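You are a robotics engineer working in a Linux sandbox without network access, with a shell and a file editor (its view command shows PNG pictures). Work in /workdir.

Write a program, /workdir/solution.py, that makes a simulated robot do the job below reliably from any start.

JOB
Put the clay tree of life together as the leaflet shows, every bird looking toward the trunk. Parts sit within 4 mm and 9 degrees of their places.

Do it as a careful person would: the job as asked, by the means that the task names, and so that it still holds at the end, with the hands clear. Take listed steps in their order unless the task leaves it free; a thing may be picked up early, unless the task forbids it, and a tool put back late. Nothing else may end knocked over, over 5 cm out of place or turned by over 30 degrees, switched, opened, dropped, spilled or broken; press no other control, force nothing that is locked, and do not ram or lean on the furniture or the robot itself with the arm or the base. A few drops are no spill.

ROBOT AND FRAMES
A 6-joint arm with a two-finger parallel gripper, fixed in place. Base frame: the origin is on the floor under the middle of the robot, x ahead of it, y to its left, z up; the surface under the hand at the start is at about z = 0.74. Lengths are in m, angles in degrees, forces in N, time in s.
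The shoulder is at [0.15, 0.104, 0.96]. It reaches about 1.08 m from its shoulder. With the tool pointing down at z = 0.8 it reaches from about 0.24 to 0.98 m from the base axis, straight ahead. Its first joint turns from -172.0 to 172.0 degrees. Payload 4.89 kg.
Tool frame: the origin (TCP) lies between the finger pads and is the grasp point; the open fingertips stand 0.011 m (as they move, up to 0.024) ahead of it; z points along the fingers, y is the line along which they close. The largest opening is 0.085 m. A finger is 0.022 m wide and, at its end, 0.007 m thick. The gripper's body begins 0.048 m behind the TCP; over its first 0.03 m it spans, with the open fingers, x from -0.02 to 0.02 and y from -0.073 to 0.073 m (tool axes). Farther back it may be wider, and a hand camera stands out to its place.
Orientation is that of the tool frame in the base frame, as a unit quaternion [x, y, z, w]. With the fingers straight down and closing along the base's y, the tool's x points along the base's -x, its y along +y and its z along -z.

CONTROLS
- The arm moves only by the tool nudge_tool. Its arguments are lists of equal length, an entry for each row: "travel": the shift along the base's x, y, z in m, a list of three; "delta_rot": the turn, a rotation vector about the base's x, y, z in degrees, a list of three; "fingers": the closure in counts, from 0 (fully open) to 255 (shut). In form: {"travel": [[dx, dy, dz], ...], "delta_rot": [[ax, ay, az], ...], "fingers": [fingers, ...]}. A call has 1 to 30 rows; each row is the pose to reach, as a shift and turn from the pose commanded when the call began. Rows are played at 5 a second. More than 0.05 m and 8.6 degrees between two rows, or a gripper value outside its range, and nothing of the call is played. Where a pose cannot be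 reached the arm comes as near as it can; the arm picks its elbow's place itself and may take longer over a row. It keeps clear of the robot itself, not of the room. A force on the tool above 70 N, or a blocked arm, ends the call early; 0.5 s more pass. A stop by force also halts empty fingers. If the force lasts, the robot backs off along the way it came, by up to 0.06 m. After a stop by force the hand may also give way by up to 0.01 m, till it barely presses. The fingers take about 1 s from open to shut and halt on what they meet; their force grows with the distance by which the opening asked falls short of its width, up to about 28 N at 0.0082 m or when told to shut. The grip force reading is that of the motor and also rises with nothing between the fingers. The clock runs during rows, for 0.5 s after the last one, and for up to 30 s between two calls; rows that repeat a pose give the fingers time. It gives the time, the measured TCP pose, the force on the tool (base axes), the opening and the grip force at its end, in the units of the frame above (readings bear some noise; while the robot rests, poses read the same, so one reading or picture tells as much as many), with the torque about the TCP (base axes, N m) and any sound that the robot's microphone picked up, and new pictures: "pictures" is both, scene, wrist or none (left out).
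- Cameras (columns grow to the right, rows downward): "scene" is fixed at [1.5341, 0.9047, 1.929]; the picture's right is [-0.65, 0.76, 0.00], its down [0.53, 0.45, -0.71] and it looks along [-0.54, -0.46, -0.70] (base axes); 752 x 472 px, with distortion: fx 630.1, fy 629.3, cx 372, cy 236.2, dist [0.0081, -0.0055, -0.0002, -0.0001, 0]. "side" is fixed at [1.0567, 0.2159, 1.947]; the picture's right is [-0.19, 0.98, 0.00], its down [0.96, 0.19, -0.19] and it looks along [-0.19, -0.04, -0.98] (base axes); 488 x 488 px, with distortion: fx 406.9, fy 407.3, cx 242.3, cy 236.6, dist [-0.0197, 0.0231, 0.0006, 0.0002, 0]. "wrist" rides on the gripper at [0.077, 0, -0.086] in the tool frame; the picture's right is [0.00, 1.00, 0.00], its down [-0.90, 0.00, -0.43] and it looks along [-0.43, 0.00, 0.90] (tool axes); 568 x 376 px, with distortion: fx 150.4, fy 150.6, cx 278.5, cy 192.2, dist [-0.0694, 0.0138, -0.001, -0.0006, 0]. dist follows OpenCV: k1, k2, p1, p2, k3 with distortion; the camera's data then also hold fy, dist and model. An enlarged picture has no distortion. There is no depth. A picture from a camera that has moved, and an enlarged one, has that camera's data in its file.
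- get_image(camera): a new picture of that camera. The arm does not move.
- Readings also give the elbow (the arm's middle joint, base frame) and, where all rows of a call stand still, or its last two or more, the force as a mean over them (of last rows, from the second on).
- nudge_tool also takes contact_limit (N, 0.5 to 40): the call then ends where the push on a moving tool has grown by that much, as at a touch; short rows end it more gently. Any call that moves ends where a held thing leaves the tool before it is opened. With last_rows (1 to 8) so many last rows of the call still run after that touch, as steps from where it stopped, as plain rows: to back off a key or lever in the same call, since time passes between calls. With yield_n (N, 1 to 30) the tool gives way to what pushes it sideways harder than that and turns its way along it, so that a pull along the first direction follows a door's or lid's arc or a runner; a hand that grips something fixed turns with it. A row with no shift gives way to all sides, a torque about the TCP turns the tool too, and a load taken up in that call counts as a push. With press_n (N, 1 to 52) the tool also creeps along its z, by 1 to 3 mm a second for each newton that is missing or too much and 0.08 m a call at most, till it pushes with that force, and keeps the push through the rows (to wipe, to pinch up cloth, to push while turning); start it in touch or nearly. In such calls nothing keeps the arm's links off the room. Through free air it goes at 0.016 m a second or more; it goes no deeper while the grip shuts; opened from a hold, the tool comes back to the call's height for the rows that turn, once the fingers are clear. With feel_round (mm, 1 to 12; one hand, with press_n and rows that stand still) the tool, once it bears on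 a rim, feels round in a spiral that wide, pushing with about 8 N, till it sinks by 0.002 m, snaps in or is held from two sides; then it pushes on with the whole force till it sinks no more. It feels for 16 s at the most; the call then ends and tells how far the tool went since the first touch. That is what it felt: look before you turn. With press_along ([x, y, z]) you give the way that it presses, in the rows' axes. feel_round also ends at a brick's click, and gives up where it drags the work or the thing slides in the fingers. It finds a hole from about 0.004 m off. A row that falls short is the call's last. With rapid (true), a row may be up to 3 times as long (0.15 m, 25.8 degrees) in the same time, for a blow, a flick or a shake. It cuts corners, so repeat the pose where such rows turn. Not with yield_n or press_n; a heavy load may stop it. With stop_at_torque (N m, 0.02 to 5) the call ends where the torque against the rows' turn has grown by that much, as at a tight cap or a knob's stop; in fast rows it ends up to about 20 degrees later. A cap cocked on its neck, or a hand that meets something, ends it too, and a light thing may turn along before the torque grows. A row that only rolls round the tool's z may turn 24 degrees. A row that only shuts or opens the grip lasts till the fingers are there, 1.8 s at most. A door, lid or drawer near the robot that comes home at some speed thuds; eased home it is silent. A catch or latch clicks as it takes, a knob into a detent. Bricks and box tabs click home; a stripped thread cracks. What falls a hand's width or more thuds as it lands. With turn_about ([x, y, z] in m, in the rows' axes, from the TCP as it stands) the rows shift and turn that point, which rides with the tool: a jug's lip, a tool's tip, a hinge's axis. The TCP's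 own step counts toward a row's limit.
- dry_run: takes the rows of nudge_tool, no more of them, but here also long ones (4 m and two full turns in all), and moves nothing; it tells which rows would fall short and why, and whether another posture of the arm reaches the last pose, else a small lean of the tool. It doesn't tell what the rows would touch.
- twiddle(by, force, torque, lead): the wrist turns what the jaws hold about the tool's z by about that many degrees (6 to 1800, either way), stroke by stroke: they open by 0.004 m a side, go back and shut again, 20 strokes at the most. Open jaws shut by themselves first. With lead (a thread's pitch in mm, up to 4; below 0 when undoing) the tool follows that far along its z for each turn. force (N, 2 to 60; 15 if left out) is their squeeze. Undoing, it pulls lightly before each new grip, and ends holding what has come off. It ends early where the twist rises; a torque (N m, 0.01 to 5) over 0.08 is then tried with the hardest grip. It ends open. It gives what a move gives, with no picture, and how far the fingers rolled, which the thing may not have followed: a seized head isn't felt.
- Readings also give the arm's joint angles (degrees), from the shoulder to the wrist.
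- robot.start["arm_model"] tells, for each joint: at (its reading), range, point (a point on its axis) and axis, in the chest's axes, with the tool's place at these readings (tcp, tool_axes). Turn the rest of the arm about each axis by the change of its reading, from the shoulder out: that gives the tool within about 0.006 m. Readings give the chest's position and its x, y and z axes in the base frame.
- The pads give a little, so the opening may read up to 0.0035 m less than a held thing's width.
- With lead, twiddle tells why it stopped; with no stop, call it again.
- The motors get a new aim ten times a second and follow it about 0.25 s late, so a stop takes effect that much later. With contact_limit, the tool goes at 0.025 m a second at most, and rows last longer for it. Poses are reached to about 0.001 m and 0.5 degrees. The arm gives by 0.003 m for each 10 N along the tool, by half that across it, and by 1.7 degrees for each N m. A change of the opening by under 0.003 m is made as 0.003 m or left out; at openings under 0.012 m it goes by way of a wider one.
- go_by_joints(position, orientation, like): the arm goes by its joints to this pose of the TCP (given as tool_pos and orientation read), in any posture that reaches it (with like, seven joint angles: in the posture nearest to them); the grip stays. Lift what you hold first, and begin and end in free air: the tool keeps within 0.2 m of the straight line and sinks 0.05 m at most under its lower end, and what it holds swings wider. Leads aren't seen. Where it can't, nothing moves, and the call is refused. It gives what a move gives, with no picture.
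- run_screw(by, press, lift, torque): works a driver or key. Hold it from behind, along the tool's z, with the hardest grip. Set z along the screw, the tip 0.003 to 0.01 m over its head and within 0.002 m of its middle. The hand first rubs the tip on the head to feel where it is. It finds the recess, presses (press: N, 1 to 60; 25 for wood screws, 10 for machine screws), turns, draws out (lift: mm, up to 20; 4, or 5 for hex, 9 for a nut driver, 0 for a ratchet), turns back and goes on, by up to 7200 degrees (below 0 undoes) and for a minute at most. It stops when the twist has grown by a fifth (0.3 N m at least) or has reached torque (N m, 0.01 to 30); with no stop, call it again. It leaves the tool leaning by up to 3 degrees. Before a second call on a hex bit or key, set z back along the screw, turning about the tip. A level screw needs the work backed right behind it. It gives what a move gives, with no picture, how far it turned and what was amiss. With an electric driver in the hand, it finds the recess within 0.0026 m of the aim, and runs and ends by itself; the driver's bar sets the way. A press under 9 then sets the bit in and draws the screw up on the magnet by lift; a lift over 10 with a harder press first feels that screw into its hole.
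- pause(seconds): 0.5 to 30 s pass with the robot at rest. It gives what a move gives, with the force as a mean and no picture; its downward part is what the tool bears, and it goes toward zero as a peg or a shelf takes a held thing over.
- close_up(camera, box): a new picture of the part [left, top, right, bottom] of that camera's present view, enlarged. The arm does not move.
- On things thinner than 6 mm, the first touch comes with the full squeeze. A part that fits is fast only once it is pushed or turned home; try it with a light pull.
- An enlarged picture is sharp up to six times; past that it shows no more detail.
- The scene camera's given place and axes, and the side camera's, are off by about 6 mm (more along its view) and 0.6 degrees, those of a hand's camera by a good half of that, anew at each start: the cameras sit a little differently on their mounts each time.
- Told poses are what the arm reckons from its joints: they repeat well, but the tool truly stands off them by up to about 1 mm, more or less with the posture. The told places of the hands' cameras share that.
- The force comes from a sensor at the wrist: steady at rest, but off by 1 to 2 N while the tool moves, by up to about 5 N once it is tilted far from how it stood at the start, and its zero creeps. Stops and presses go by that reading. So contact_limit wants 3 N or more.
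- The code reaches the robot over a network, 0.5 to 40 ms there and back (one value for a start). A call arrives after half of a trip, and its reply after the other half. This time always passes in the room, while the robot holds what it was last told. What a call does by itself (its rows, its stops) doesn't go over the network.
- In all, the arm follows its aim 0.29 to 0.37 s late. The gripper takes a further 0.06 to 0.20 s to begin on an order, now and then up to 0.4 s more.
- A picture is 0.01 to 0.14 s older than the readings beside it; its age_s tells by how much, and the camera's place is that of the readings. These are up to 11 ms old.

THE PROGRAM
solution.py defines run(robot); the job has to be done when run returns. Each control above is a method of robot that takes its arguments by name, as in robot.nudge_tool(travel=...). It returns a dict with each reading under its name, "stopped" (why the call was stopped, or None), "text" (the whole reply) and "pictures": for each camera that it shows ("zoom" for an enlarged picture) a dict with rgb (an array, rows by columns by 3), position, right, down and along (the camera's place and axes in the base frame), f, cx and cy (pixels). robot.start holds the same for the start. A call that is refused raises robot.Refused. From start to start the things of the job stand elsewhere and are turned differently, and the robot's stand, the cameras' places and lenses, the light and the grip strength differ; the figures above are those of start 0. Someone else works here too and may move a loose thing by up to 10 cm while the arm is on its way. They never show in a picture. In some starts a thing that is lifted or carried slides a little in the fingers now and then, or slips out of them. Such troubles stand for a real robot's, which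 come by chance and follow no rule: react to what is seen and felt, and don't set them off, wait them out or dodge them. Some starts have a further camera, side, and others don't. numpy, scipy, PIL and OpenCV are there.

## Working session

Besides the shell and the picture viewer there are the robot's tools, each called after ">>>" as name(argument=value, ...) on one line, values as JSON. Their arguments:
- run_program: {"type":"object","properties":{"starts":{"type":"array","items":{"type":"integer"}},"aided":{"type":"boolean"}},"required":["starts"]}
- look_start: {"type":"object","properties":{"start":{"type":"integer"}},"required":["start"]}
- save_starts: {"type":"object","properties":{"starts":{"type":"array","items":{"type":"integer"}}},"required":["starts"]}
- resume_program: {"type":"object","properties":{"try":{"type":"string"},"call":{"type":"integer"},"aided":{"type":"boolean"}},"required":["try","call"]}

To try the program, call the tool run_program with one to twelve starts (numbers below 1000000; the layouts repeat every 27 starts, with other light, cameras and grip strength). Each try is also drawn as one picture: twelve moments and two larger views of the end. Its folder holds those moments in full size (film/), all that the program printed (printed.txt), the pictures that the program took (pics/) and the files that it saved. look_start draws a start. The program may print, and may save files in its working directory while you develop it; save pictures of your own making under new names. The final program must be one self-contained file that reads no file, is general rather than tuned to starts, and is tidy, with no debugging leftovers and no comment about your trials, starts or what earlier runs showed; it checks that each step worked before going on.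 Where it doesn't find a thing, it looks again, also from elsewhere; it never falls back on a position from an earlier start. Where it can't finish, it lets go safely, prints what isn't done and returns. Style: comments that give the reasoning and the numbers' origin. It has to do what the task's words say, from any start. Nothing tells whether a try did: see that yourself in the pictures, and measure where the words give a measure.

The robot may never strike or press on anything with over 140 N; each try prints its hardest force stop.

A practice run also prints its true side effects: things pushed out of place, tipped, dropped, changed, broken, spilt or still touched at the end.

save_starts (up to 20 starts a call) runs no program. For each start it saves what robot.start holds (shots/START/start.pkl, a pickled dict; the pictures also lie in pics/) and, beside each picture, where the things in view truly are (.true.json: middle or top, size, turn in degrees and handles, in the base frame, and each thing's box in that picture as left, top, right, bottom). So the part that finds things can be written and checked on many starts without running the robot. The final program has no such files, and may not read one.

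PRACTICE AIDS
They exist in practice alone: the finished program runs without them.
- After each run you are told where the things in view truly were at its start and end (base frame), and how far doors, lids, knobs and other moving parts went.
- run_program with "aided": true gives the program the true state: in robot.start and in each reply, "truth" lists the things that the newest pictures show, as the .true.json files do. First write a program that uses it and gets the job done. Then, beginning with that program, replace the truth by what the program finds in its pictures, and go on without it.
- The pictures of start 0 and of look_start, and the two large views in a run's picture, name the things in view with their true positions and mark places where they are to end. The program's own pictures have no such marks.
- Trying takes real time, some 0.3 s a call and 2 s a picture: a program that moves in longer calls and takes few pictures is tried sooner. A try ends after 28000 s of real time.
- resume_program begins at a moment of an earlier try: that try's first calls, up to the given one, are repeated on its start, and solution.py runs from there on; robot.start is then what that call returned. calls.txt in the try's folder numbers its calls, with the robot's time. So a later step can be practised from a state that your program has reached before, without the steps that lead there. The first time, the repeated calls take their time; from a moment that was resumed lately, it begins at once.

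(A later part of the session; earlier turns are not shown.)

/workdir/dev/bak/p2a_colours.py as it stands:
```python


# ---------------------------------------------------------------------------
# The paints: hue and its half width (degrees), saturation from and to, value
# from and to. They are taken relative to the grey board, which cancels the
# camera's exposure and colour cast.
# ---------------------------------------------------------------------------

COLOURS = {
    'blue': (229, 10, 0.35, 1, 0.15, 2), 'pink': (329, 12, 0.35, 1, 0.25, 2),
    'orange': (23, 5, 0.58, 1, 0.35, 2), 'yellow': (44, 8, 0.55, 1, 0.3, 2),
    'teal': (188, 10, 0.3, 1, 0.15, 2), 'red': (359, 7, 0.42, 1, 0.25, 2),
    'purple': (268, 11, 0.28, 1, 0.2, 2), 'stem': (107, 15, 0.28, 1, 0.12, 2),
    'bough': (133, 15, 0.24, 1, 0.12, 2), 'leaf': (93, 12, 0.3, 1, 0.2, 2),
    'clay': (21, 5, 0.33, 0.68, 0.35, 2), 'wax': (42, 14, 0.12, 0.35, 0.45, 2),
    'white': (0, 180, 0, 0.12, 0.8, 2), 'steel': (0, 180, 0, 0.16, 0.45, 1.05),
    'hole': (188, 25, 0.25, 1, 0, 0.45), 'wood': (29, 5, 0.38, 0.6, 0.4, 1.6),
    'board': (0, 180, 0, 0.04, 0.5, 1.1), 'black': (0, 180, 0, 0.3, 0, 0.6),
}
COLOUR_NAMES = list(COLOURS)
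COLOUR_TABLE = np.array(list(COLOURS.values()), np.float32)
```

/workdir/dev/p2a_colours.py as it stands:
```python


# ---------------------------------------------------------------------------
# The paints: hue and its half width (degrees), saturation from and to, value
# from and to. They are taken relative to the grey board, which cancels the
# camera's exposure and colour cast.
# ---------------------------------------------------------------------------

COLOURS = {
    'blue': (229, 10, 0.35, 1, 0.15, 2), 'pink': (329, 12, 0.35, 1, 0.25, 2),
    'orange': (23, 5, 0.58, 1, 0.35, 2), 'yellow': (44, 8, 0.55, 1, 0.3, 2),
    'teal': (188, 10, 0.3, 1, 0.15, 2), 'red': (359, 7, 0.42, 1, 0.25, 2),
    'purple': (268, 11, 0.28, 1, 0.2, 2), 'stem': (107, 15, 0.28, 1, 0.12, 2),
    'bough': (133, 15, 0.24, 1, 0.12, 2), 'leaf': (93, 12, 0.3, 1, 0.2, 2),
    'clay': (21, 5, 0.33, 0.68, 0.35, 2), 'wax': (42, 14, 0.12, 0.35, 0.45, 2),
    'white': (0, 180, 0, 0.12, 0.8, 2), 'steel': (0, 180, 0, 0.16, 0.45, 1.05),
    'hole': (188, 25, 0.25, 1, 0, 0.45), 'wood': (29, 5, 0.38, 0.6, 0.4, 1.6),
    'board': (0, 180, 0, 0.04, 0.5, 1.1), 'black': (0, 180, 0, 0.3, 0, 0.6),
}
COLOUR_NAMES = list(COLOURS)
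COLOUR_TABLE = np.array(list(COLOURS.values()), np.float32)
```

>>> run_program(starts=[5,7,1,9])

```text
start 5: the program ran to its end; ended at 984 s after 421 calls; force stops 0; side effects: tl leaflet on the floor; picture: runs/013_start5/film.png
truly, at the start (base frame, m): tree foot middle [0.692, 0.237, 0.781], turned 91.0 degrees; short trunk piece middle [0.726, -0.012, 0.783], turned 78.0 degrees; long bough middle [0.612, -0.019, 0.775], turned 91.0 degrees; clay flower middle [0.867, 0.02, 0.774], turned -45.0 degrees; clay bird middle [0.795, -0.027, 0.772], turned 55.0 degrees; candle cup middle [0.861, -0.074, 0.767], turned -55.0 degrees; short candle middle [0.817, 0.193, 0.785], turned 91.0 degrees; clay flower middle [0.676, -0.048, 0.774], turned 81.0 degrees; clay bird middle [0.683, -0.099, 0.772], turned 151.0 degrees; candle cup middle [0.84, 0.103, 0.767], turned 171.0 degrees; short candle middle [0.816, 0.283, 0.785], turned 91.0 degrees; tall trunk piece middle [0.796, 0.584, 0.791], turned 62.0 degrees; short bough middle [0.608, 0.461, 0.775], turned 91.0 degrees; clay flower middle [0.873, 0.212, 0.774], turned -39.0 degrees; clay bird middle [0.713, 0.422, 0.772], turned 145.0 degrees; clay flower middle [0.882, 0.309, 0.774], turned -96.0 degrees
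truly, at the end (base frame, m): tree foot middle [0.549, 0.278, 0.813], turned 46.0 degrees; short trunk piece middle [0.521, 0.307, 0.795], turned 45.0 degrees; long bough middle [0.496, 0.334, 0.782], turned 43.0 degrees; clay flower middle [0.52, 0.37, 0.748], turned -145.0 degrees; clay bird middle [0.414, 0.284, 0.748], turned 59.0 degrees; candle cup middle [0.582, 0.439, 0.789], turned 66.0 degrees; short candle middle [0.364, 0.283, 0.753], turned 36.0 degrees; clay flower middle [0.445, 0.32, 0.768], turned 44.0 degrees; clay bird middle [0.542, 0.419, 0.748], turned -142.0 degrees; candle cup middle [0.386, 0.257, 0.762], turned -126.0 degrees; short candle middle [0.526, 0.491, 0.747], turned -27.0 degrees; tall trunk piece middle [0.467, 0.369, 0.77], turned 42.0 degrees; short bough middle [0.437, 0.403, 0.761], turned 43.0 degrees; clay flower middle [0.448, 0.459, 0.748], turned -152.0 degrees; clay bird middle [0.357, 0.359, 0.749], turned 39.0 degrees; clay flower middle [0.387, 0.391, 0.75], turned -139.0 degrees
Looking again: the short trunk is no longer where it was.
Looking again: the pink flower is not in its place.
Looking again: what looked like the candle is not.
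Stopped because the foot was not found again. Not placed: long bough, pink flower, pink flower, blue bird, blue bird, cup, cup, tall trunk, short bough, orange flower, orange flower, white bird, white bird, sun, candle, candle.

start 7: the program ran to its end; ended at 872 s after 380 calls; force stops 0; side effects: none; picture: runs/013_start7/film.png
truly, at the start (base frame, m): tree foot middle [0.635, 0.13, 0.781], turned 89.0 degrees; short trunk piece middle [0.711, -0.133, 0.783], turned 5.0 degrees; long bough middle [0.548, -0.123, 0.775], turned 89.0 degrees; clay flower middle [0.598, -0.091, 0.774], turned 1.0 degrees; clay bird middle [0.804, -0.155, 0.772], turned 127.0 degrees; candle cup middle [0.799, 0.058, 0.767], turned -148.0 degrees; short candle middle [0.759, 0.083, 0.785], turned 89.0 degrees; clay flower middle [0.594, -0.185, 0.774], turned -180.0 degrees; clay bird middle [0.648, -0.195, 0.772], turned 105.0 degrees; candle cup middle [0.795, 0.268, 0.767], turned 113.0 degrees; short candle middle [0.761, 0.173, 0.785], turned 89.0 degrees; tall trunk piece middle [0.816, 0.155, 0.791], turned -23.0 degrees; short bough middle [0.558, 0.357, 0.775], turned 89.0 degrees; clay flower middle [0.515, 0.237, 0.774], turned 91.0 degrees; clay bird middle [0.525, 0.118, 0.772], turned -85.0 degrees; clay flower middle [0.732, 0.44, 0.774], turned 177.0 degrees
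truly, at the end (base frame, m): tree foot middle [0.635, 0.13, 0.781], turned 89.0 degrees; short trunk piece middle [0.635, 0.13, 0.825], turned 88.0 degrees; long bough middle [0.635, 0.13, 0.862], turned 87.0 degrees; clay flower middle [0.633, 0.082, 0.885], turned 87.0 degrees; clay bird middle [0.64, 0.222, 0.883], turned -93.0 degrees; candle cup middle [0.643, 0.265, 0.878], turned -171.0 degrees; short candle middle [0.628, -0.005, 0.911], turned 101.0 degrees; clay flower middle [0.638, 0.178, 0.885], turned 87.0 degrees; clay bird middle [0.631, 0.038, 0.883], turned 87.0 degrees; candle cup middle [0.628, -0.005, 0.878], turned 163.0 degrees; short candle middle [0.643, 0.265, 0.911], turned 131.0 degrees; tall trunk piece middle [0.635, 0.13, 0.908], turned -93.0 degrees; short bough middle [0.636, 0.13, 0.954], turned 86.0 degrees; clay flower middle [0.632, 0.084, 0.977], turned 86.0 degrees; clay bird middle [0.642, 0.22, 0.975], turned -94.0 degrees; clay flower middle [0.639, 0.176, 0.977], turned 86.0 degrees
Looking again: the cup is not in its place.
Stopped because the foot was not found again. Not placed: cup, tall trunk, short bough, orange flower, orange flower, white bird, white bird, sun, candle, candle.

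start 1: the program ran to its end; ended at 789 s after 365 calls; force stops 0; side effects: none; picture: runs/013_start1/film.png
truly, at the start (base frame, m): tree foot middle [0.635, 0.123, 0.781], turned 89.0 degrees; short trunk piece middle [0.68, 0.292, 0.783], turned -60.0 degrees; long bough middle [0.55, -0.131, 0.775], turned 89.0 degrees; clay flower middle [0.829, 0.028, 0.774], turned -77.0 degrees; clay bird middle [0.791, -0.022, 0.772], turned 97.0 degrees; candle cup middle [0.783, -0.131, 0.767], turned 104.0 degrees; short candle middle [0.76, 0.076, 0.785], turned 89.0 degrees; clay flower middle [0.769, -0.206, 0.774], turned -120.0 degrees; clay bird middle [0.62, -0.219, 0.772], turned 31.0 degrees; candle cup middle [0.632, 0.0, 0.767], turned -78.0 degrees; short candle middle [0.761, 0.166, 0.785], turned 89.0 degrees; tall trunk piece middle [0.609, 0.378, 0.791], turned 168.0 degrees; short bough middle [0.557, 0.349, 0.775], turned 89.0 degrees; clay flower middle [0.784, 0.342, 0.774], turned 125.0 degrees; clay bird middle [0.532, 0.183, 0.772], turned 1.0 degrees; clay flower middle [0.773, 0.413, 0.774], turned 157.0 degrees
truly, at the end (base frame, m): tree foot middle [0.635, 0.123, 0.781], turned 89.0 degrees; short trunk piece middle [0.635, 0.123, 0.825], turned -91.0 degrees; long bough middle [0.635, 0.123, 0.862], turned 89.0 degrees; clay flower middle [0.636, 0.171, 0.885], turned -91.0 degrees; clay bird middle [0.636, 0.215, 0.883], turned -91.0 degrees; candle cup middle [0.633, -0.012, 0.878], turned 156.0 degrees; short candle middle [0.633, -0.012, 0.911], turned 102.0 degrees; clay flower middle [0.634, 0.075, 0.885], turned -91.0 degrees; clay bird middle [0.634, 0.031, 0.883], turned 89.0 degrees; candle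 cup middle [0.637, 0.258, 0.878], turned -80.0 degrees; short candle middle [0.637, 0.258, 0.911], turned 144.0 degrees; tall trunk piece middle [0.635, 0.123, 0.908], turned 89.0 degrees; short bough middle [0.635, 0.123, 0.954], turned 89.0 degrees; clay flower middle [0.634, 0.077, 0.977], turned 89.0 degrees; clay bird middle [0.634, 0.033, 0.975], turned 89.0 degrees; clay flower middle [0.636, 0.169, 0.977], turned 89.0 degrees
Looking again: the long bough is not in its place.
Stopped because the foot was not found again. Not placed: long bough, pink flower, pink flower, blue bird, blue bird, cup, cup, tall trunk, short bough, orange flower, orange flower, white bird, white bird, sun, candle, candle.

start 9: the program ran to its end; ended at 917 s after 400 calls; force stops 0; side effects: none; picture: runs/013_start9/film.png
truly, at the start (base frame, m): tree foot middle [0.635, 0.238, 0.781], turned 91.0 degrees; short trunk piece middle [0.643, 0.113, 0.783], turned 91.0 degrees; long bough middle [0.559, -0.019, 0.775], turned 91.0 degrees; clay flower middle [0.766, 0.076, 0.774], turned -136.0 degrees; clay bird middle [0.755, -0.002, 0.772], turned -31.0 degrees; candle cup middle [0.701, 0.083, 0.767], turned 42.0 degrees; short candle middle [0.761, 0.196, 0.785], turned 91.0 degrees; clay flower middle [0.771, -0.073, 0.774], turned 172.0 degrees; clay bird middle [0.635, -0.091, 0.772], turned 110.0 degrees; candle cup middle [0.739, 0.525, 0.767], turned 89.0 degrees; short candle middle [0.759, 0.286, 0.785], turned 91.0 degrees; tall trunk piece middle [0.533, 0.198, 0.791], turned -96.0 degrees; short bough middle [0.547, 0.461, 0.775], turned 91.0 degrees; clay flower middle [0.815, 0.167, 0.774], turned -66.0 degrees; clay bird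 middle [0.749, 0.578, 0.772], turned -38.0 degrees; clay flower middle [0.621, 0.542, 0.774], turned 80.0 degrees
truly, at the end (base frame, m): tree foot middle [0.635, 0.238, 0.781], turned 91.0 degrees; short trunk piece middle [0.635, 0.238, 0.825], turned 91.0 degrees; long bough middle [0.635, 0.238, 0.862], turned 90.0 degrees; clay flower middle [0.634, 0.286, 0.885], turned 91.0 degrees; clay bird middle [0.636, 0.146, 0.883], turned 90.0 degrees; candle cup middle [0.634, 0.373, 0.878], turned 23.0 degrees; short candle middle [0.634, 0.373, 0.911], turned -116.0 degrees; clay flower middle [0.635, 0.19, 0.885], turned -90.0 degrees; clay bird middle [0.635, 0.33, 0.883], turned -89.0 degrees; candle cup middle [0.636, 0.103, 0.878], turned 155.0 degrees; short candle middle [0.636, 0.103, 0.911], turned -10.0 degrees; tall trunk piece middle [0.635, 0.238, 0.908], turned -90.0 degrees; short bough middle [0.635, 0.238, 0.954], turned 90.0 degrees; clay flower middle [0.635, 0.284, 0.977], turned -90.0 degrees; clay bird middle [0.635, 0.148, 0.975], turned 90.0 degrees; clay flower middle [0.635, 0.192, 0.977], turned 91.0 degrees
The tree is complete.
```

```bash
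cd /workdir/runs; cut -c1-900 013_start5/log.txt; cat /tmp/p8.txt
```

```text
[  35] calib v8 True corr (-1.3,-0.5,-0.5)(0.3,-0.2,-0.0) foot (0.6917,0.2368,0.7513) 90.2 ['0.95/596', '1.00/600', '0.98/600', '1.00/600', '0.96/599']
[  35] survey v8  MISSING []
[  35] TAKE white bird at (0.714,0.421,0.771) tilt 0 cost 0.1 az 180 pitch 0 w 18 manner 0 way 90 to (0.775,-0.123,0.751)
[  61]    confirm v9 (1.2,-0.5,0.3)(-0.0,0.1,0.9) [1.29, 0.71] 
[  71]    shut 17.5 F(0.5,1.1,0.9)
[  71]    near v10 0.95/536 (0.1,0.2,0.2)(0.1,0.3,-0.1)
[  80]    load v11 (0.7,0.1,-0.0)(0.6,0.3,0.0) 0.85/438 0.84/438 0.84/440 w 17.5
[  90]    feel from (-0.4,0.2,9.9) to (-0.0,-0.4,6.6) F(-0.1,0.4,0.3) stopped in row 9: the force on the tool changed by as much a
[  94]    confirm v12 (-0.2,-0.1,0.1)(0.0,0.1,-0.0) [1.33, 0.74] 
[  94] TAKE short trunk at (0.726,-0.013,0.782) tilt 0 cost 0.1 az 225 pitch 0 w 34 manner 0 way 90 to (0.692,0.237,0.793)
[  98]    confirm v13 (0.0,0.0,0.0)(0.0,0.0,0.0) [-0.22, -0.22] the short trunk is no longer where it was
[  98] >> Looking again: the short trunk is no longer where it was.
[ 110]    refit foot v17 0.79/1769 moved (-0.6,-0.2,0.0)(-0.0,-0.0,0.0) off None twist 0.0
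[ 122] AUDIT v19 []  []
[ 122] survey v19  MISSING []
[ 122] TAKE short trunk at (0.720,0.085,0.783) tilt 0 cost 0.0 az 255 pitch 0 w 34 manner 0 way 90 to (0.692,0.236,0.793)
[ 133]    confirm v20 (0.2,-0.8,-0.5)(-0.1,0.0,-0.4) [1.07, 0.78] 
[ 143]    shut 33.5 F(-0.6,0.8,0.6)
[ 143]    near v21 0.74/462 (0.0,-0.0,-0.2)(-0.1,-0.0,0.3)
[ 148]    load v22 (0.0,0.6,-0.0)(0.2,0.0,0.5) 0.95/455 0.95/446 0.94/455 w 33.5
[ 148]    refit foot v22 1.00/413 seat moved (0.3,0.2,-0.0)(0.0,0.0,-0.0) twist 0.0
[ 158]    feel from (-0.0,0.0,20.5) to (-0.3,0.1,1.2) F(0.0,0.8,1.6) 
[ 162]    refit short trunk v23 0.82/444 moved (-0.1,-0.1,-0.2)(0.2,0.3,-0.0) off (0.3,0.3,-0.0)(-0.0,-0.0,-0.0) twist -0.0
[ 162] >> Placed the short trunk.
[ 162] TAKE long bough at (0.611,-0.020,0.775) tilt 0 cost 0.1 az 0 pitch 0 w 12 manner 0 way 90 to (0.691,0.237,0.838)
[ 167]    confirm v24 (-0.0,-0.8,-0.0)(-0.0,-0.0,-0.4) [1.35] 
[ 177]    shut 11.9 F(-0.1,1.1,0.4)
[ 177]    near v25 0.94/441 (0.3,0.1,0.2)(0.1,0.0,0.0)
[ 183]    load v26 (-0.0,-0.0,1.4)(-0.3,0.3,-0.1) 0.87/359 0.97/350 0.97/351 w 11.9
[ 183]    refit short trunk v26 0.93/42 seat moved (-0.3,-0.2,0.0)(0.0,0.0,0.0) twist 0.0
[ 193]    feel from (0.1,0.2,20.1) to (0.1,0.4,1.3) F(0.2,0.8,0.7) 
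[ 197]    refit long bough v27 0.86/453 moved (0.1,-0.4,-0.3)(-0.1,-0.0,-0.1) off (0.5,-0.1,0.0)(-0.0,-0.0,-0.2) twist -0.2
[ 197] >> Placed the long bough.
[ 197] TAKE pink flower at (0.676,-0.049,0.774) tilt 0 cost 0.1 az 0 pitch 0 w 18 manner 0 way 90 to (0.692,0.189,0.862)
[ 200]    confirm v28 (0.9,0.1,0.1)(0.1,-0.1,-0.1) [1.41, 0.61] 
[ 210]    shut 17.5 F(0.5,0.8,0.2)
[ 210]    near v29 0.98/523 (-0.3,-0.0,0.2)(-0.0,-0.0,-0.1)
[ 216]    load v30 (-0.2,-0.2,0.0)(0.4,0.1,0.4) 0.97/494 0.98/493 0.98/493 w 17.5
[ 216]    refit long bough v30 0.96/243 seat moved (0.2,0.0,-0.0)(-0.0,-0.0,0.0) twist -0.2
[ 225]    feel from (0.0,-0.2,15.3) to (-0.2,-0.1,0.5) F(0.5,0.6,1.9) 
[ 229]    refit pink flower v31 0.97/461 moved (0.2,0.2,0.5)(-0.1,-0.0,-0.0) off (-0.2,0.4,0.0)(-0.0,0.0,-0.2) twist -0.3
[ 229] >> Placed the pink flower.
[ 229] TAKE pink flower at (0.866,0.017,0.775) tilt 0 cost 0.1 az 180 pitch 0 w 18 manner 0 way 90 to (0.692,0.285,0.862)
[ 235]    confirm v32 (0.9,-1.5,-0.8)(0.1,0.1,-0.7) [1.41, 0.76] 
[ 245]    shut 17.5 F(0.3,0.8,0.5)
[ 245]    near v33 0.97/503 (0.2,-0.1,0.1)(-0.0,-0.1,-0.0)
[ 252]    load v34 (0.2,0.1,0.0)(0.4,-0.2,0.1) 0.91/479 0.90/478 0.90/477 w 17.5
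[ 252]    refit long bough v34 0.89/219 seat moved (0.0,-0.3,-0.0)(-0.0,-0.0,-0.2) twist -0.3
[ 261]    feel from (-0.0,0.3,15.2) to (0.1,0.2,0.3) F(0.6,1.6,2.8) 
[ 265]    refit pink flower v35 0.98/464 moved (-0.3,-0.0,0.7)(0.2,-0.1,-0.1) off (-0.1,0.2,0.0)(0.0,0.0,179.8) twist -0.6
[ 265] >> Placed the pink flower.
[ 265] TAKE blue bird at (0.795,-0.029,0.771) tilt 0 cost 0.1 az 0 pitch 0 w 18 manner 0 way 90 to (0.691,0.145,0.862)
[ 272]    confirm v36 (1.0,1.1,-0.1)(0.1,-0.1,0.5) [1.39, 1.38] 
[ 282]    shut 17.5 F(0.4,1.0,0.8)
[ 282]    near v37 0.98/487 (0.1,-0.1,0.0)(0.0,-0.1,0.1)
[ 288]    load v38 (0.1,-0.2,0.0)(-0.2,0.1,0.1) 0.98/413 0.98/414 0.98/413 w 17.5
[ 288]    refit long bough v38 0.96/227 seat moved (-0.3,-0.9,-0.0)(0.0,-0.0,0.1) twist -0.3
[ 301]    feel from (0.2,0.1,14.9) to (-0.0,0.0,-0.2) F(0.3,0.9,0.8) 
[ 301]    is_on v39 True gap -1.2 0.97/276 0.22/282
[ 305]    refit blue bird v40 0.99/459 moved (-0.1,0.0,1.2)(0.0,0.2,-0.1) off (-0.2,0.0,-0.0)(-0.0,-0.0,-0.1) twist -0.4
[ 305] >> Placed the blue bird.
[ 305] TAKE blue bird at (0.682,-0.100,0.772) tilt 0 cost 0.4 az 180 pitch 0 w 18 manner 0 way 90 to (0.692,0.329,0.862)
[ 310]    confirm v41 (-0.3,-1.5,-0.4)(-0.2,-0.0,-0.4) [1.34, 1.33] 
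[ 320]    shut 17.5 F(0.1,1.5,3.2)
[ 320]    near v42 0.96/540 (0.1,0.4,0.1)(-0.0,0.1,-0.0)
[ 329]    load v43 (0.2,-0.5,0.0)(0.0,0.2,0.0) 0.95/441 0.94/442 0.94/442 w 17.5
[ 329]    refit long bough v43 0.93/287 seat moved (-0.1,-1.2,0.0)(0.0,0.0,0.2) twist -0.1
[ 344]    feel from (-0.1,0.7,14.6) to (0.3,-0.1,0.2) F(0.1,1.7,1.8) 
[ 344]    is_on v44 True gap -0.8 0.95/132 0.44/100
[ 347]    refit blue bird v45 0.98/496 moved (0.4,0.1,0.8)(-0.2,-0.2,-0.1) off (0.3,0.5,-0.0)(-0.0,0.0,-0.0) twist -0.1
[ 347] >> Placed the blue bird.
[ 347] TAKE cup at (0.840,0.101,0.767) tilt 0 cost 0.1 az 0 pitch 0 w 28 manner 0 way 90 to (0.691,0.102,0.862)
[ 352]    confirm v46 (0.8,1.5,-0.4)(0.0,-0.1,3.5) [1.33] 
[ 362]    shut 28.1 F(0.2,1.4,0.9)
[ 362]    near v47 0.96/553 (0.0,-0.0,-0.3)(0.1,-0.0,0.0)
[ 368]    load v48 (-0.3,-0.4,-0.0)(0.0,-0.1,-0.6) 0.90/491 0.90/492 0.90/491 w 28.1
[ 368]    refit long bough v48 0.93/191 seat moved (0.2,-0.9,0.0)(0.0,0.0,0.1) twist 0.1
[ 376]    feel from (0.2,-0.2,15.4) to (-0.1,-0.2,0.1) F(0.1,1.6,0.5) 
[ 376]    is_on v49 True gap -0.9 0.90/101 0.33/160
[ 380]    refit cup v50 0.92/557 moved (-0.5,-0.1,0.9)(0.2,0.0,-0.4) off (-0.8,-0.1,-0.0)(0.0,-0.0,-0.4) twist -0.3
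[ 380] >> Placed the cup.
[ 380] TAKE cup at (0.861,-0.076,0.766) tilt 0 cost 0.1 az 195 pitch 0 w 28 manner 0 way 90 to (0.691,0.372,0.862)
[ 390]    confirm v51 (0.6,1.5,-0.1)(0.0,0.1,-2.6) [1.33] 
[ 400]    shut 27.5 F(0.2,1.2,0.9)
[ 400]    near v52 0.96/555 (-0.1,-0.1,-0.3)(0.0,0.1,-0.0)
[ 408]    load v53 (0.2,-0.1,-0.0)(0.1,0.1,0.1) 0.85/492 0.84/495 0.85/495 w 27.5
[ 408]    refit long bough v53 0.78/188 seat moved (0.3,-0.5,0.0)(-0.0,0.0,-0.0) twist 0.0
[ 418]    feel from (0.1,0.4,15.4) to (-0.1,-0.3,0.3) F(0.3,2.0,0.9) 
[ 418]    is_on v54 True gap -0.7 0.81/104 0.25/168
[ 422]    refit cup v55 0.99/555 moved (-0.0,0.0,0.7)(-0.3,-0.2,0.3) off (0.2,-0.3,0.0)(-0.0,0.0,165.3) twist -14.7
[ 422] >> Placed the cup.
[ 435] AUDIT v57 [] short tru 0.66/408 0.4mm 0.3d; long boug 0.92/639 0.1mm 0.1d; pink flow 0.98/497 0.2mm 0.2d; pink flow 0.99/479 0.4mm 0.2d; blue bird 0.84/460 0.3mm 0.4d; blue bird 0.91/440 0.5mm 0.4d; cup 0.94/814 0.3mm 0.3d; cup 0.97/719 0.5mm 0.0d ['twist 0.0']
[ 435] TAKE tall trunk at (0.798,0.583,0.790) tilt 0 cost 0.4 az 330 pitch -10 w 34 manner 0 way 90 to (0.692,0.237,0.868)
[ 443]    confirm v58 (0.3,1.9,0.3)(0.1,0.0,1.4) [1.18, 0.97] 
[ 453]    shut 33.5 F(-0.7,1.9,1.1)
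[ 453]    near v59 0.86/474 (-0.0,-0.0,-0.3)(0.1,0.0,-0.0)
[ 461]    load v60 (-0.4,0.1,-0.0)(0.0,-0.0,-0.7) 0.92/453 0.92/449 0.93/452 w 33.5
[ 461]    refit long bough v60 0.90/193 seat moved (-0.1,0.1,-0.0)(-0.0,0.0,0.0) twist 0.1
[ 474]    feel from (-0.4,-0.1,20.0) to (-0.2,0.2,0.9) F(-0.2,1.3,1.5) 
[ 478]    refit tall trunk v61 0.88/482 moved (0.1,-0.0,0.1)(0.1,-0.0,0.4) off (0.3,0.3,-0.0)(-0.0,0.0,0.1) twist 0.2
[ 478] >> Placed the tall trunk.
[ 478] TAKE short bough at (0.609,0.461,0.775) tilt 0 cost 0.1 az 0 pitch 0 w 12 manner 0 way 90 to (0.691,0.237,0.930)
[ 481]    confirm v62 (0.1,0.5,0.5)(0.0,-0.1,-0.2) [1.19] 
[ 491]    shut 11.9 F(-0.7,1.4,0.4)
[ 491]    near v63 0.94/460 (-0.1,0.3,-0.4)(-0.1,-0.0,0.0)
[ 498]    load v64 (0.1,0.2,0.0)(0.6,-0.1,-0.3) 0.96/362 0.96/367 0.96/366 w 11.9
[ 498]    refit tall trunk v64 0.95/41 seat moved (-0.2,-0.4,0.0)(0.0,-0.0,-0.1) twist 0.0
[ 508]    feel from (-0.0,-0.1,20.3) to (-0.1,-0.0,0.9) F(-0.4,1.5,2.7) 
[ 511]    refit short bough v65 0.85/487 moved (-0.1,-0.2,0.1)(0.3,0.1,-0.1) off (-0.0,-0.2,0.0)(-0.0,-0.0,0.1) twist 0.1
[ 511] >> Placed the short bough.
[ 511] TAKE orange flower at (0.882,0.307,0.774) tilt 0 cost 0.1 az 0 pitch 0 w 18 manner 0 way 90 to (0.692,0.191,0.954)
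[ 514]    confirm v66 (1.9,0.5,0.0)(-0.0,0.1,-2.9) [1.36, 1.36] 
[ 524]    shut 17.5 F(0.2,1.4,1.3)
[ 524]    near v67 0.99/524 (-0.1,-0.2,0.1)(-0.0,-0.1,0.1)
[ 531]    load v68 (-0.4,-0.2,0.0)(-0.1,0.2,-0.1) 0.95/491 0.95/493 0.95/491 w 17.5
[ 531]    refit short bough v68 0.94/254 seat moved (0.0,-0.1,-0.0)(-0.0,-0.0,-0.1) twist 0.0
[ 540]    feel from (0.1,-0.0,14.8) to (0.0,-0.3,0.7) F(0.6,1.0,1.6) 
[ 544]    refit orange flower v69 0.98/462 moved (0.4,0.2,0.3)(-0.0,-0.2,0.0) off (-0.3,0.2,0.0)(-0.0,0.0,0.0) twist 0.1
[ 544] >> Placed the orange flower.
[ 544] TAKE orange flower at (0.873,0.209,0.774) tilt 0 cost 0.1 az 180 pitch 0 w 18 manner 0 way 90 to (0.692,0.283,0.954)
[ 550]    confirm v70 (1.5,-1.2,-0.5)(0.0,0.1,-1.7) [1.31, 0.58] 
[ 560]    shut 17.5 F(0.4,1.4,1.2)
[ 560]    near v71 0.97/503 (0.3,-0.2,0.0)(-0.1,-0.1,0.1)
[ 567]    load v72 (0.1,0.8,0.0)(-0.4,-0.3,-0.0) 0.87/487 0.85/482 0.86/480 w 17.5
[ 567]    refit short bough v72 0.95/249 seat moved (-0.1,-0.6,-0.0)(0.0,-0.0,0.1) twist 0.1
[ 575]    feel from (-0.1,0.0,15.4) to (0.0,-0.2,0.5) F(0.2,1.8,2.3) 
[ 579]    refit orange flower v73 0.98/462 moved (-0.1,0.2,0.5)(-0.3,0.1,0.2) off (0.0,-0.3,0.0)(-0.0,-0.0,-179.8) twist 0.3
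[ 579] >> Placed the orange flower.
[ 579] TAKE white bird at (0.775,-0.124,0.771) tilt 0 cost 0.1 az 0 pitch 0 w 18 manner 0 way 90 to (0.692,0.147,0.954)
[ 587]    confirm v74 (0.5,0.0,-0.1)(-0.0,-0.2,-0.1) [1.44, 0.69] 
[ 598]    shut 17.5 F(0.3,1.4,0.8)
[ 598]    near v75 0.98/521 (-0.1,0.2,-0.0)(-0.0,-0.2,0.0)
[ 604]    load v76 (-0.2,0.4,0.0)(0.2,-0.2,0.1) 0.84/420 0.84/422 0.84/420 w 17.5
[ 604]    refit short bough v76 0.97/216 seat moved (-0.0,-0.6,-0.0)(0.0,-0.0,0.0) twist 0.2
[ 615]    feel from (0.1,0.4,14.8) to (0.3,-0.1,0.0) F(0.4,1.2,1.2) 
[ 615]    is_on v77 True gap -1.0 0.94/157 0.22/217
[ 619]    refit white bird v78 0.99/461 moved (0.2,0.2,1.0)(0.1,0.0,-0.1) off (-0.1,-0.2,0.0)(-0.0,-0.0,0.0) twist 0.2
[ 619] >> Placed the white bird.
[ 619] TAKE white bird at (0.638,0.600,0.767) tilt 1 cost 0.9 az 0 pitch 0 w 18 manner 0 way 90 to (0.691,0.327,0.954)
[ 628]    confirm v79 (1.9,-1.5,4.0)(-0.6,-1.0,1.5) [1.26, 0.61] 
[ 638]    shut 17.5 F(0.2,1.9,1.3)
[ 638]    near v80 0.94/504 (0.0,-0.0,0.1)(-0.0,-0.1,0.1)
[ 644]    load v81 (0.0,0.3,0.0)(-0.1,-0.2,0.0) 0.60/410 0.60/413 0.59/415 w 17.5
[ 644]    refit short bough v81 0.95/218 seat moved (0.1,-0.8,-0.0)(0.0,-0.0,0.1) twist 0.2
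[ 653]    feel from (-0.0,-0.2,15.1) to (-0.0,0.2,0.8) F(0.7,1.9,1.3) 
[ 653]    is_on v82 True gap -0.2 0.85/149 0.12/231
[ 657]    refit white bird v83 0.94/462 moved (0.5,0.1,0.2)(-0.1,-0.0,-0.0) off (0.1,0.1,0.0)(-0.0,-0.0,0.2) twist 0.4
[ 657] >> Placed the white bird.
[ 657] TAKE sun at (0.833,0.425,0.789) tilt 0 cost 0.1 az 180 pitch 0 w 14 manner 0 way 90 to (0.691,0.237,0.960)
[ 662]    confirm v84 (0.9,-1.3,-0.1)(0.0,0.0,-0.0) [1.41, 0.53] 
[ 672]    shut 14.0 F(0.2,1.9,1.2)
[ 672]    near v85 1.00/568 (0.1,0.1,0.1)(0.1,0.0,-0.2)
[ 679]    load v86 (0.0,0.1,0.0)(-0.0,-0.1,-0.7) 0.87/434 0.88/441 0.88/441 w 14.0
[ 679]    refit short bough v86 0.66/187 seat moved (0.4,-0.2,-0.0)(0.0,0.0,-0.3) twist -0.1
[ 694]    feel from (-0.0,-0.3,20.2) to (-0.1,-0.2,0.5) F(0.5,1.7,1.5) 
[ 697]    refit sun v87 0.97/539 moved (0.5,-0.1,0.5)(0.4,-0.1,0.0) off (0.1,-0.2,-0.0)(-0.0,0.0,0.0) twist -0.1
[ 697] >> Placed the sun.
[ 697] TAKE candle at (0.818,0.191,0.785) tilt 0 cost 0.4 az 30 pitch -10 w 14 manner 0 way 90 to (0.692,0.102,0.877)
[ 707]    confirm v88 (0.7,1.6,-0.2)(0.0,-0.0,-6.8) [1.34] 
[ 717]    shut 14.0 F(-0.1,1.8,1.0)
[ 717]    near v89 1.00/248 (-0.0,0.1,-0.0)(-0.1,0.3,-0.0)
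[ 724]    load v90 (0.1,-0.0,2.3)(1.4,-1.9,2.1) 0.89/226 0.90/221 0.91/220 w 14.0
[ 724]    refit cup v90 0.92/543 seat moved (-0.0,-0.7,0.0)(0.0,-0.0,-0.6) twist -0.7
[ 734]    feel from (-0.0,-0.1,17.9) to (0.2,-0.5,1.0) F(0.2,0.6,1.6) 
[ 734]    is_on v91 True gap 0.0 0.79/387 0.26/364
[ 738]    refit candle v92 0.94/237 moved (0.7,0.5,-0.0)(0.0,-0.1,0.0) off (0.1,-0.1,0.0)(0.0,0.0,-29.8) twist -30.5
[ 738] >> Placed the candle.
[ 738] TAKE candle at (0.817,0.281,0.784) tilt 0 cost 0.5 az 225 pitch -10 w 14 manner 0 way 90 to (0.691,0.371,0.877)
[ 748]    confirm v93 (0.8,1.6,-0.0)(-0.0,-0.2,-1.4) [1.37] 
[ 758]    shut 14.0 F(0.2,1.3,1.2)
[ 758]    near v94 0.96/246 (-0.1,0.2,0.1)(0.2,-0.1,-0.1)
[ 767]    load v95 (-0.6,-0.5,-0.0)(-0.3,0.7,1.1) 0.80/225 0.78/227 0.87/230 w 14.0
[ 767]    refit cup v95 0.97/543 seat moved (-0.2,0.9,-0.0)(0.0,-0.0,-0.8) twist -15.4
[ 783]    feel from (-0.2,0.2,18.4) to (0.4,-0.6,0.6) F(0.7,1.4,1.3) 
[ 783]    is_on v96 True gap -0.4 0.96/378 0.19/427
[ 786]    refit candle v97 0.96/232 moved (0.6,0.5,0.4)(0.1,0.2,0.9) off (0.6,-0.7,0.0)(0.0,-0.0,-44.0) twist -59.4
[ 786] >> Placed the candle.
[ 799] AUDIT v99 ['pink flower'] short tru 0.70/54 2.2mm 2.7d; long boug 0.72/444 0.4mm 0.4d; pink flow 0.46/284 0.7mm 3.3d BAD; pink flow 0.49/138 2.1mm 6.6d; blue bird 0.75/309 0.5mm 0.8d; blue bird 0.75/233 0.9mm 0.7d; cup 0.87/413 0.6mm 0.5d; cup 0.90/310 1.0mm 1.0d; tall trun 0.67/440 0.4mm 0.3d; short bou 0.00/0 0.2mm 0.2d; orange fl 0.00/0 0.3mm 1.1d; orange fl 0.00/0 0.3mm 1.1d; white bir 0.00/0 0.2mm 1.1d; white bir 0.00/0 0.1mm 1.1d; sun 0.00/0 0.2mm 1.1d; candle 0.96/245 0.9mm 0.6d; candle 0.82/182 1.5mm 0.5d ['twist 0.0', 'twist 0.6']
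[ 799] >> Looking again: the pink flower is not in its place.
[ 816]    refit foot v103 0.73/1229 moved (-0.1,-0.7,0.0)(0.0,0.0,0.5) off None twist 0.0
[ 826] AUDIT v105 ['long bough', 'pink flower', 'blue bird', 'blue bird', 'cup', 'cup', 'tall trunk', 'short bough', 'orange flower', 'orange flower', 'white bird', 'white bird', 'sun', 'candle', 'candle'] short tru 0.85/60 1.1mm 0.4d []
[ 930] survey v117 candle(0.497,0.383,0.746)92?; candle(0.474,0.379,0.772)0?; white bird(0.514,0.437,0.752)81? MISSING ['long bough', 'short bough', 'tall trunk', 'sun', 'cup', 'cup', 'blue bird', 'blue bird', 'pink flower', 'pink flower', 'orange flower', 'orange flower', 'white bird']
[ 969]    TEXT ['heard: thud, thud']
[ 969] inspect v119 candle (0.0,0.0,0.0)(0.0,0.0,0.0) tilt 92 what looked like the candle is not
[ 969] >> Looking again: what looked like the candle is not.
[ 982]    refit foot v123 0.00/1735 moved (0.0,-0.0,0.0)(-0.0,-0.0,0.0) off None twist 0.0
[ 982] follow_tree v123 (0.6924,0.2364,0.7513) 90.8
[ 982] >> Stopped because the foot was not found again. Not placed: long bough, pink flower, pink flower, blue bird, blue bird, cup, cup, tall trunk, short bough, orange flower, orange flower, white bird, white bird, sun, candle, candle.
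[ 984] cpu 191.531424569
fk/ik 8.881784197001252e-14
--- layout 8
EARLY sun 0 (np.float64(0.7), 0, -20, 0.014199999999999999, 0, array([-0.38,  0.02,  0.  ])) 0.1
EARLY orange flower 0 (np.float64(1.0), 270, -10, 0.032, 1, array([-0.32,  0.06,  0.  ])) 0.0
EARLY orange flower 0 (np.float64(0.1), 180, 0, 0.018000000000000002, 0, array([0.14, 0.12, 0.  ])) 0.1
EARLY white bird 0 (np.float64(0.4), 180, -10, 0.018000000000000002, 0, array([-0.14, -0.06, -0.  ])) 0.1
short trunk     15.1s TREE c=0.1 az=165 p=0 w=34 roll 43>108
long bough       0.0s TREE c=0.1 az=0 p=0 w=12 roll -111>-87
pink flower      0.1s TREE c=0.1 az=180 p=0 w=18 roll 24>97
pink flower      0.0s TREE c=0.1 az=0 p=0 w=18 roll -56>-91
blue bird        0.1s TREE c=0.1 az=0 p=0 w=18 roll 44>100
blue bird        0.0s TREE c=0.1 az=0 p=0 w=18 roll -85>-95
cup              0.7s TREE c=0.1 az=0 p=0 w=28 roll 3>104
cup              0.4s TREE c=0.1 az=30 p=0 w=28 roll -3>-98
tall trunk       1.2s TREE c=0.5 az=165 p=-10 w=34 roll 42>112
short bough      0.0s TREE c=0.1 az=0 p=0 w=12 roll 33>93
orange flower    0.1s TREE c=0.1 az=180 p=0 w=18 roll 67>97
orange flower    0.0s TREE c=0.1 az=180 p=0 w=18 roll 17>-91
white bird       0.1s TREE c=0.3 az=0 p=0 w=18 roll -97>100
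white bird       2.6s TURN c=0.7 az=90 p=-90 w=18 m=1 tilt=97 r=0.89 | BOARD c=4.4 az=270 p=70 w=43 m=1 tilt=97 r=0.69 | TREE c=0.3 az=0 p=0 w=18 roll -162>-95
sun              0.1s TREE c=0.1 az=0 p=0 w=14 roll -26>-87
candle           1.6s TREE c=0.5 az=240 p=-10 w=14 roll 135>107
candle           0.9s TREE c=0.4 az=120 p=-10 w=14 roll -78>-102
```

View /workdir/runs/013_start5/film.png

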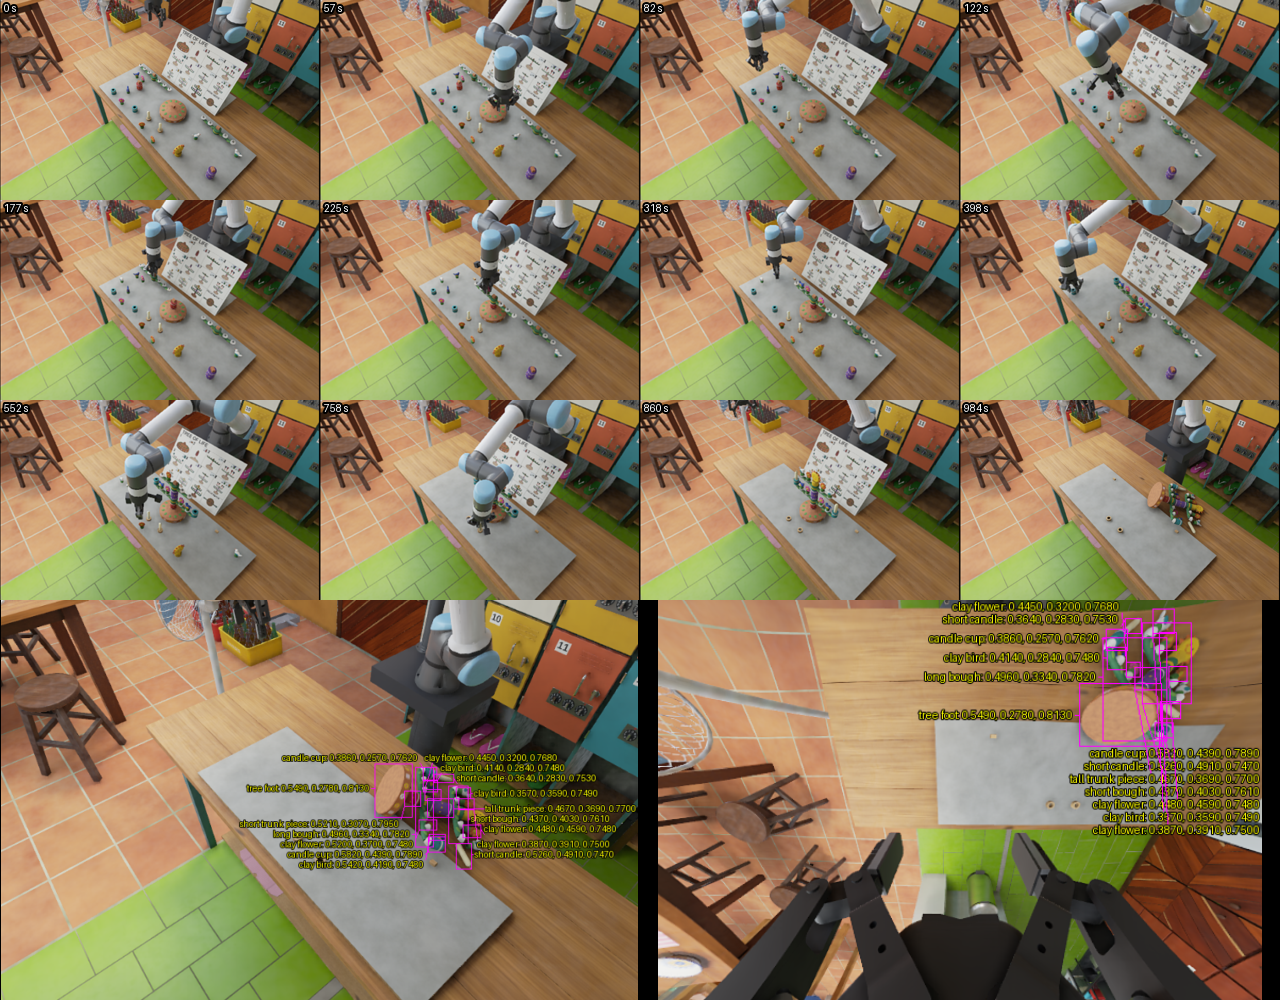

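```bash
cd /workdir/dev; cat rv.py core.py; grep -h "AUDIT\|follow_tree\|refit foot v1[0-9][0-9]\|Looking" ../runs/013_start{7,1,9}/log.txt | cut -c1-900; python rv.py 2 013_start5:98,99,104,105
```

```text
from core import *
class RV(View):
    def __init__(s,d):
        s.rgb=cv2.imdecode(d['rgb'],1); s.f=d['f']; s.centre=d['centre']; s.told=d['told']; s.camera=d['camera']; s.hand=d['hand']; s.grey=d['grey']
        s.size=np.array(s.rgb.shape[1::-1]); s.screens=[(hand_shape(round(d['width']/MM)),s.hand)]; s.d=d
    def scene(s):
        sc=Scene(s.d['board']); sc.leaflet=s.d['leaflet']; sc.things=[Thing(KINDS[k],p) for k,p,_ in s.d['things']]
        for t,(_,_,on) in zip(sc.things,s.d['things']): t.slot=True if on else None
        if s.d['held']: s.held=sc.things[s.d['held'][2]]; s.held.place=s.hand@s.d['held'][1]
        return sc
_c={}
def rv(run,n):
    if run not in _c: _c[run]=pickle.load(open(glob.glob(f'/workdir/runs/{run}*')[0]+'/views.pkl','rb'))
    return RV(_c[run]['views'][n])
def over(v,k=1):
    im=cv2.resize(v.rgb,None,fx=k,fy=k,interpolation=cv2.INTER_CUBIC); sc=v.scene(); sh=sc.shapes()
    for i,(s,p) in enumerate(sh):
        if s is LEAFLET: continue
        o=outline(v,s,p,v.screens+sh[:i]+sh[i+1:],60)
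        if o is None: continue
        for q in o[0]: cv2.circle(im,tuple(int(round(a*4)) for a in (q+0.5)*k-0.5),2,(255,0,255),-1,cv2.LINE_AA,2)
    return im
if __name__=='__main__':
    L=[]
    for a in sys.argv[2:]:
        run,ns=a.split(':')
        for n in ns.split(','):
            raw=n.endswith('r'); v=rv(run,int(n.rstrip('r'))); L.append(dict(rgb=v.rgb if raw else over(v),name=f'{run} v{n} t={v.d["t"]:.0f}'))
    sheet(L,'/tmp/m.png',int(sys.argv[1]),crop=False)
from devlib import *
exec(src('p1_geom.py','p2a_colours.py','p2_shapes.py','p3_vision.py','p4_body.py','p5_scene.py','p6_plan.py','p7_arm.py','p8_job.py'))
from sheet import sheet
def truth(s):
    seen={}
    for f in sorted(glob.glob(f'/workdir/shots/{s}/pics/*.true.json')):
        for t in json.load(open(f))['things']: seen[(t['name'],tuple(t['centre']))]=t
    return list(seen.values())
def draw(v,items,k=1):
    im=cv2.resize(v.rgb,None,fx=k,fy=k,interpolation=cv2.INTER_CUBIC)
    for sh,pl in items:
        o=outline(v,sh,pl,v.screens,60)
        if o is None: continue
        for p in o[0]: cv2.circle(im,tuple(int(round(a*4)) for a in (p+0.5)*k-0.5),2,(255,0,255),-1,cv2.LINE_AA,2)
    return im
[ 472] AUDIT v57 [] short tru 0.69/435 1.1mm 0.4d; long boug 0.86/621 1.0mm 0.3d; pink flow 0.99/492 1.0mm 0.7d; pink flow 0.99/469 1.0mm 0.7d; blue bird 0.82/452 1.0mm 0.7d; blue bird 0.83/435 1.0mm 0.5d; cup 0.97/795 0.9mm 0.1d; cup 0.95/713 1.0mm 0.4d ['twist -2.0']
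[ 851] AUDIT v102 ['cup', 'tall trunk', 'short bough', 'orange flower', 'orange flower', 'white bird', 'white bird', 'sun', 'candle', 'candle'] short tru 0.62/95 2.4mm 0.9d; long boug 0.64/521 1.1mm 0.3d; pink flow 0.45/292 2.4mm 0.7d; pink flow 0.44/283 2.4mm 0.8d; blue bird 0.47/275 2.6mm 0.9d; blue bird 0.49/246 2.1mm 1.9d; cup 0.66/342 3.1mm 5.6d; cup 0.58/267 3.4mm 9.1d BAD ['twist -2.0']
[ 851] >> Looking again: the cup is not in its place.
[ 870]    refit foot v106 0.54/1466 moved (-0.3,-0.0,0.0)(0.0,0.0,0.6) off None twist 0.0
[ 870] follow_tree v106 (0.6350,0.1299,0.7528) 89.1
[ 408] AUDIT v50 [] short tru 0.72/380 0.8mm 0.9d; long boug 0.90/634 0.4mm 0.1d; pink flow 0.99/481 0.4mm 0.5d; pink flow 0.99/448 0.3mm 0.2d; blue bird 0.88/477 0.4mm 0.3d; blue bird 0.85/409 0.4mm 0.3d; cup 0.96/854 0.3mm 0.1d; cup 0.95/655 0.3mm 0.2d ['twist 0.4']
[ 771] AUDIT v92 ['long bough', 'pink flower', 'pink flower', 'blue bird', 'blue bird', 'cup', 'cup', 'tall trunk', 'short bough', 'orange flower', 'orange flower', 'white bird', 'white bird', 'sun', 'candle', 'candle'] short tru 0.58/88 1.6mm 3.3d []
[ 771] >> Looking again: the long bough is not in its place.
[ 787] follow_tree v96 (0.6352,0.1224,0.7521) 89.1
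[ 454] AUDIT v62 [] short tru 0.53/398 0.7mm 0.2d; long boug 0.92/660 0.6mm 0.2d; pink flow 0.99/501 0.5mm 0.2d; pink flow 0.99/464 0.7mm 0.4d; blue bird 0.85/452 0.3mm 0.2d; blue bird 0.91/425 0.5mm 0.4d; cup 0.97/818 0.3mm 0.1d; cup 0.98/715 0.4mm 0.1d ['twist -0.7']
[ 917] AUDIT v112 [] short tru 0.45/65 1.4mm 1.6d; long boug 0.79/497 1.0mm 0.4d; pink flow 0.98/329 0.8mm 0.2d; pink flow 0.99/318 0.7mm 0.3d; blue bird 0.83/312 0.8mm 0.3d; blue bird 0.85/286 1.1mm 0.5d; cup 0.93/380 0.7mm 0.8d; cup 0.97/337 1.0mm 1.3d; tall trun 0.64/481 0.7mm 0.3d; short bou 0.84/655 0.6mm 0.2d; orange fl 0.99/451 0.9mm 0.4d; orange fl 0.97/429 1.0mm 0.5d; white bir 0.84/406 1.0mm 0.2d; white bir 0.91/367 1.0mm 0.6d; sun 0.83/725 1.2mm 0.4d; candle 0.92/251 0.9mm 0.8d; candle 1.00/239 1.0mm 0.4d ['twist -0.7', 'twist -1.0']
```

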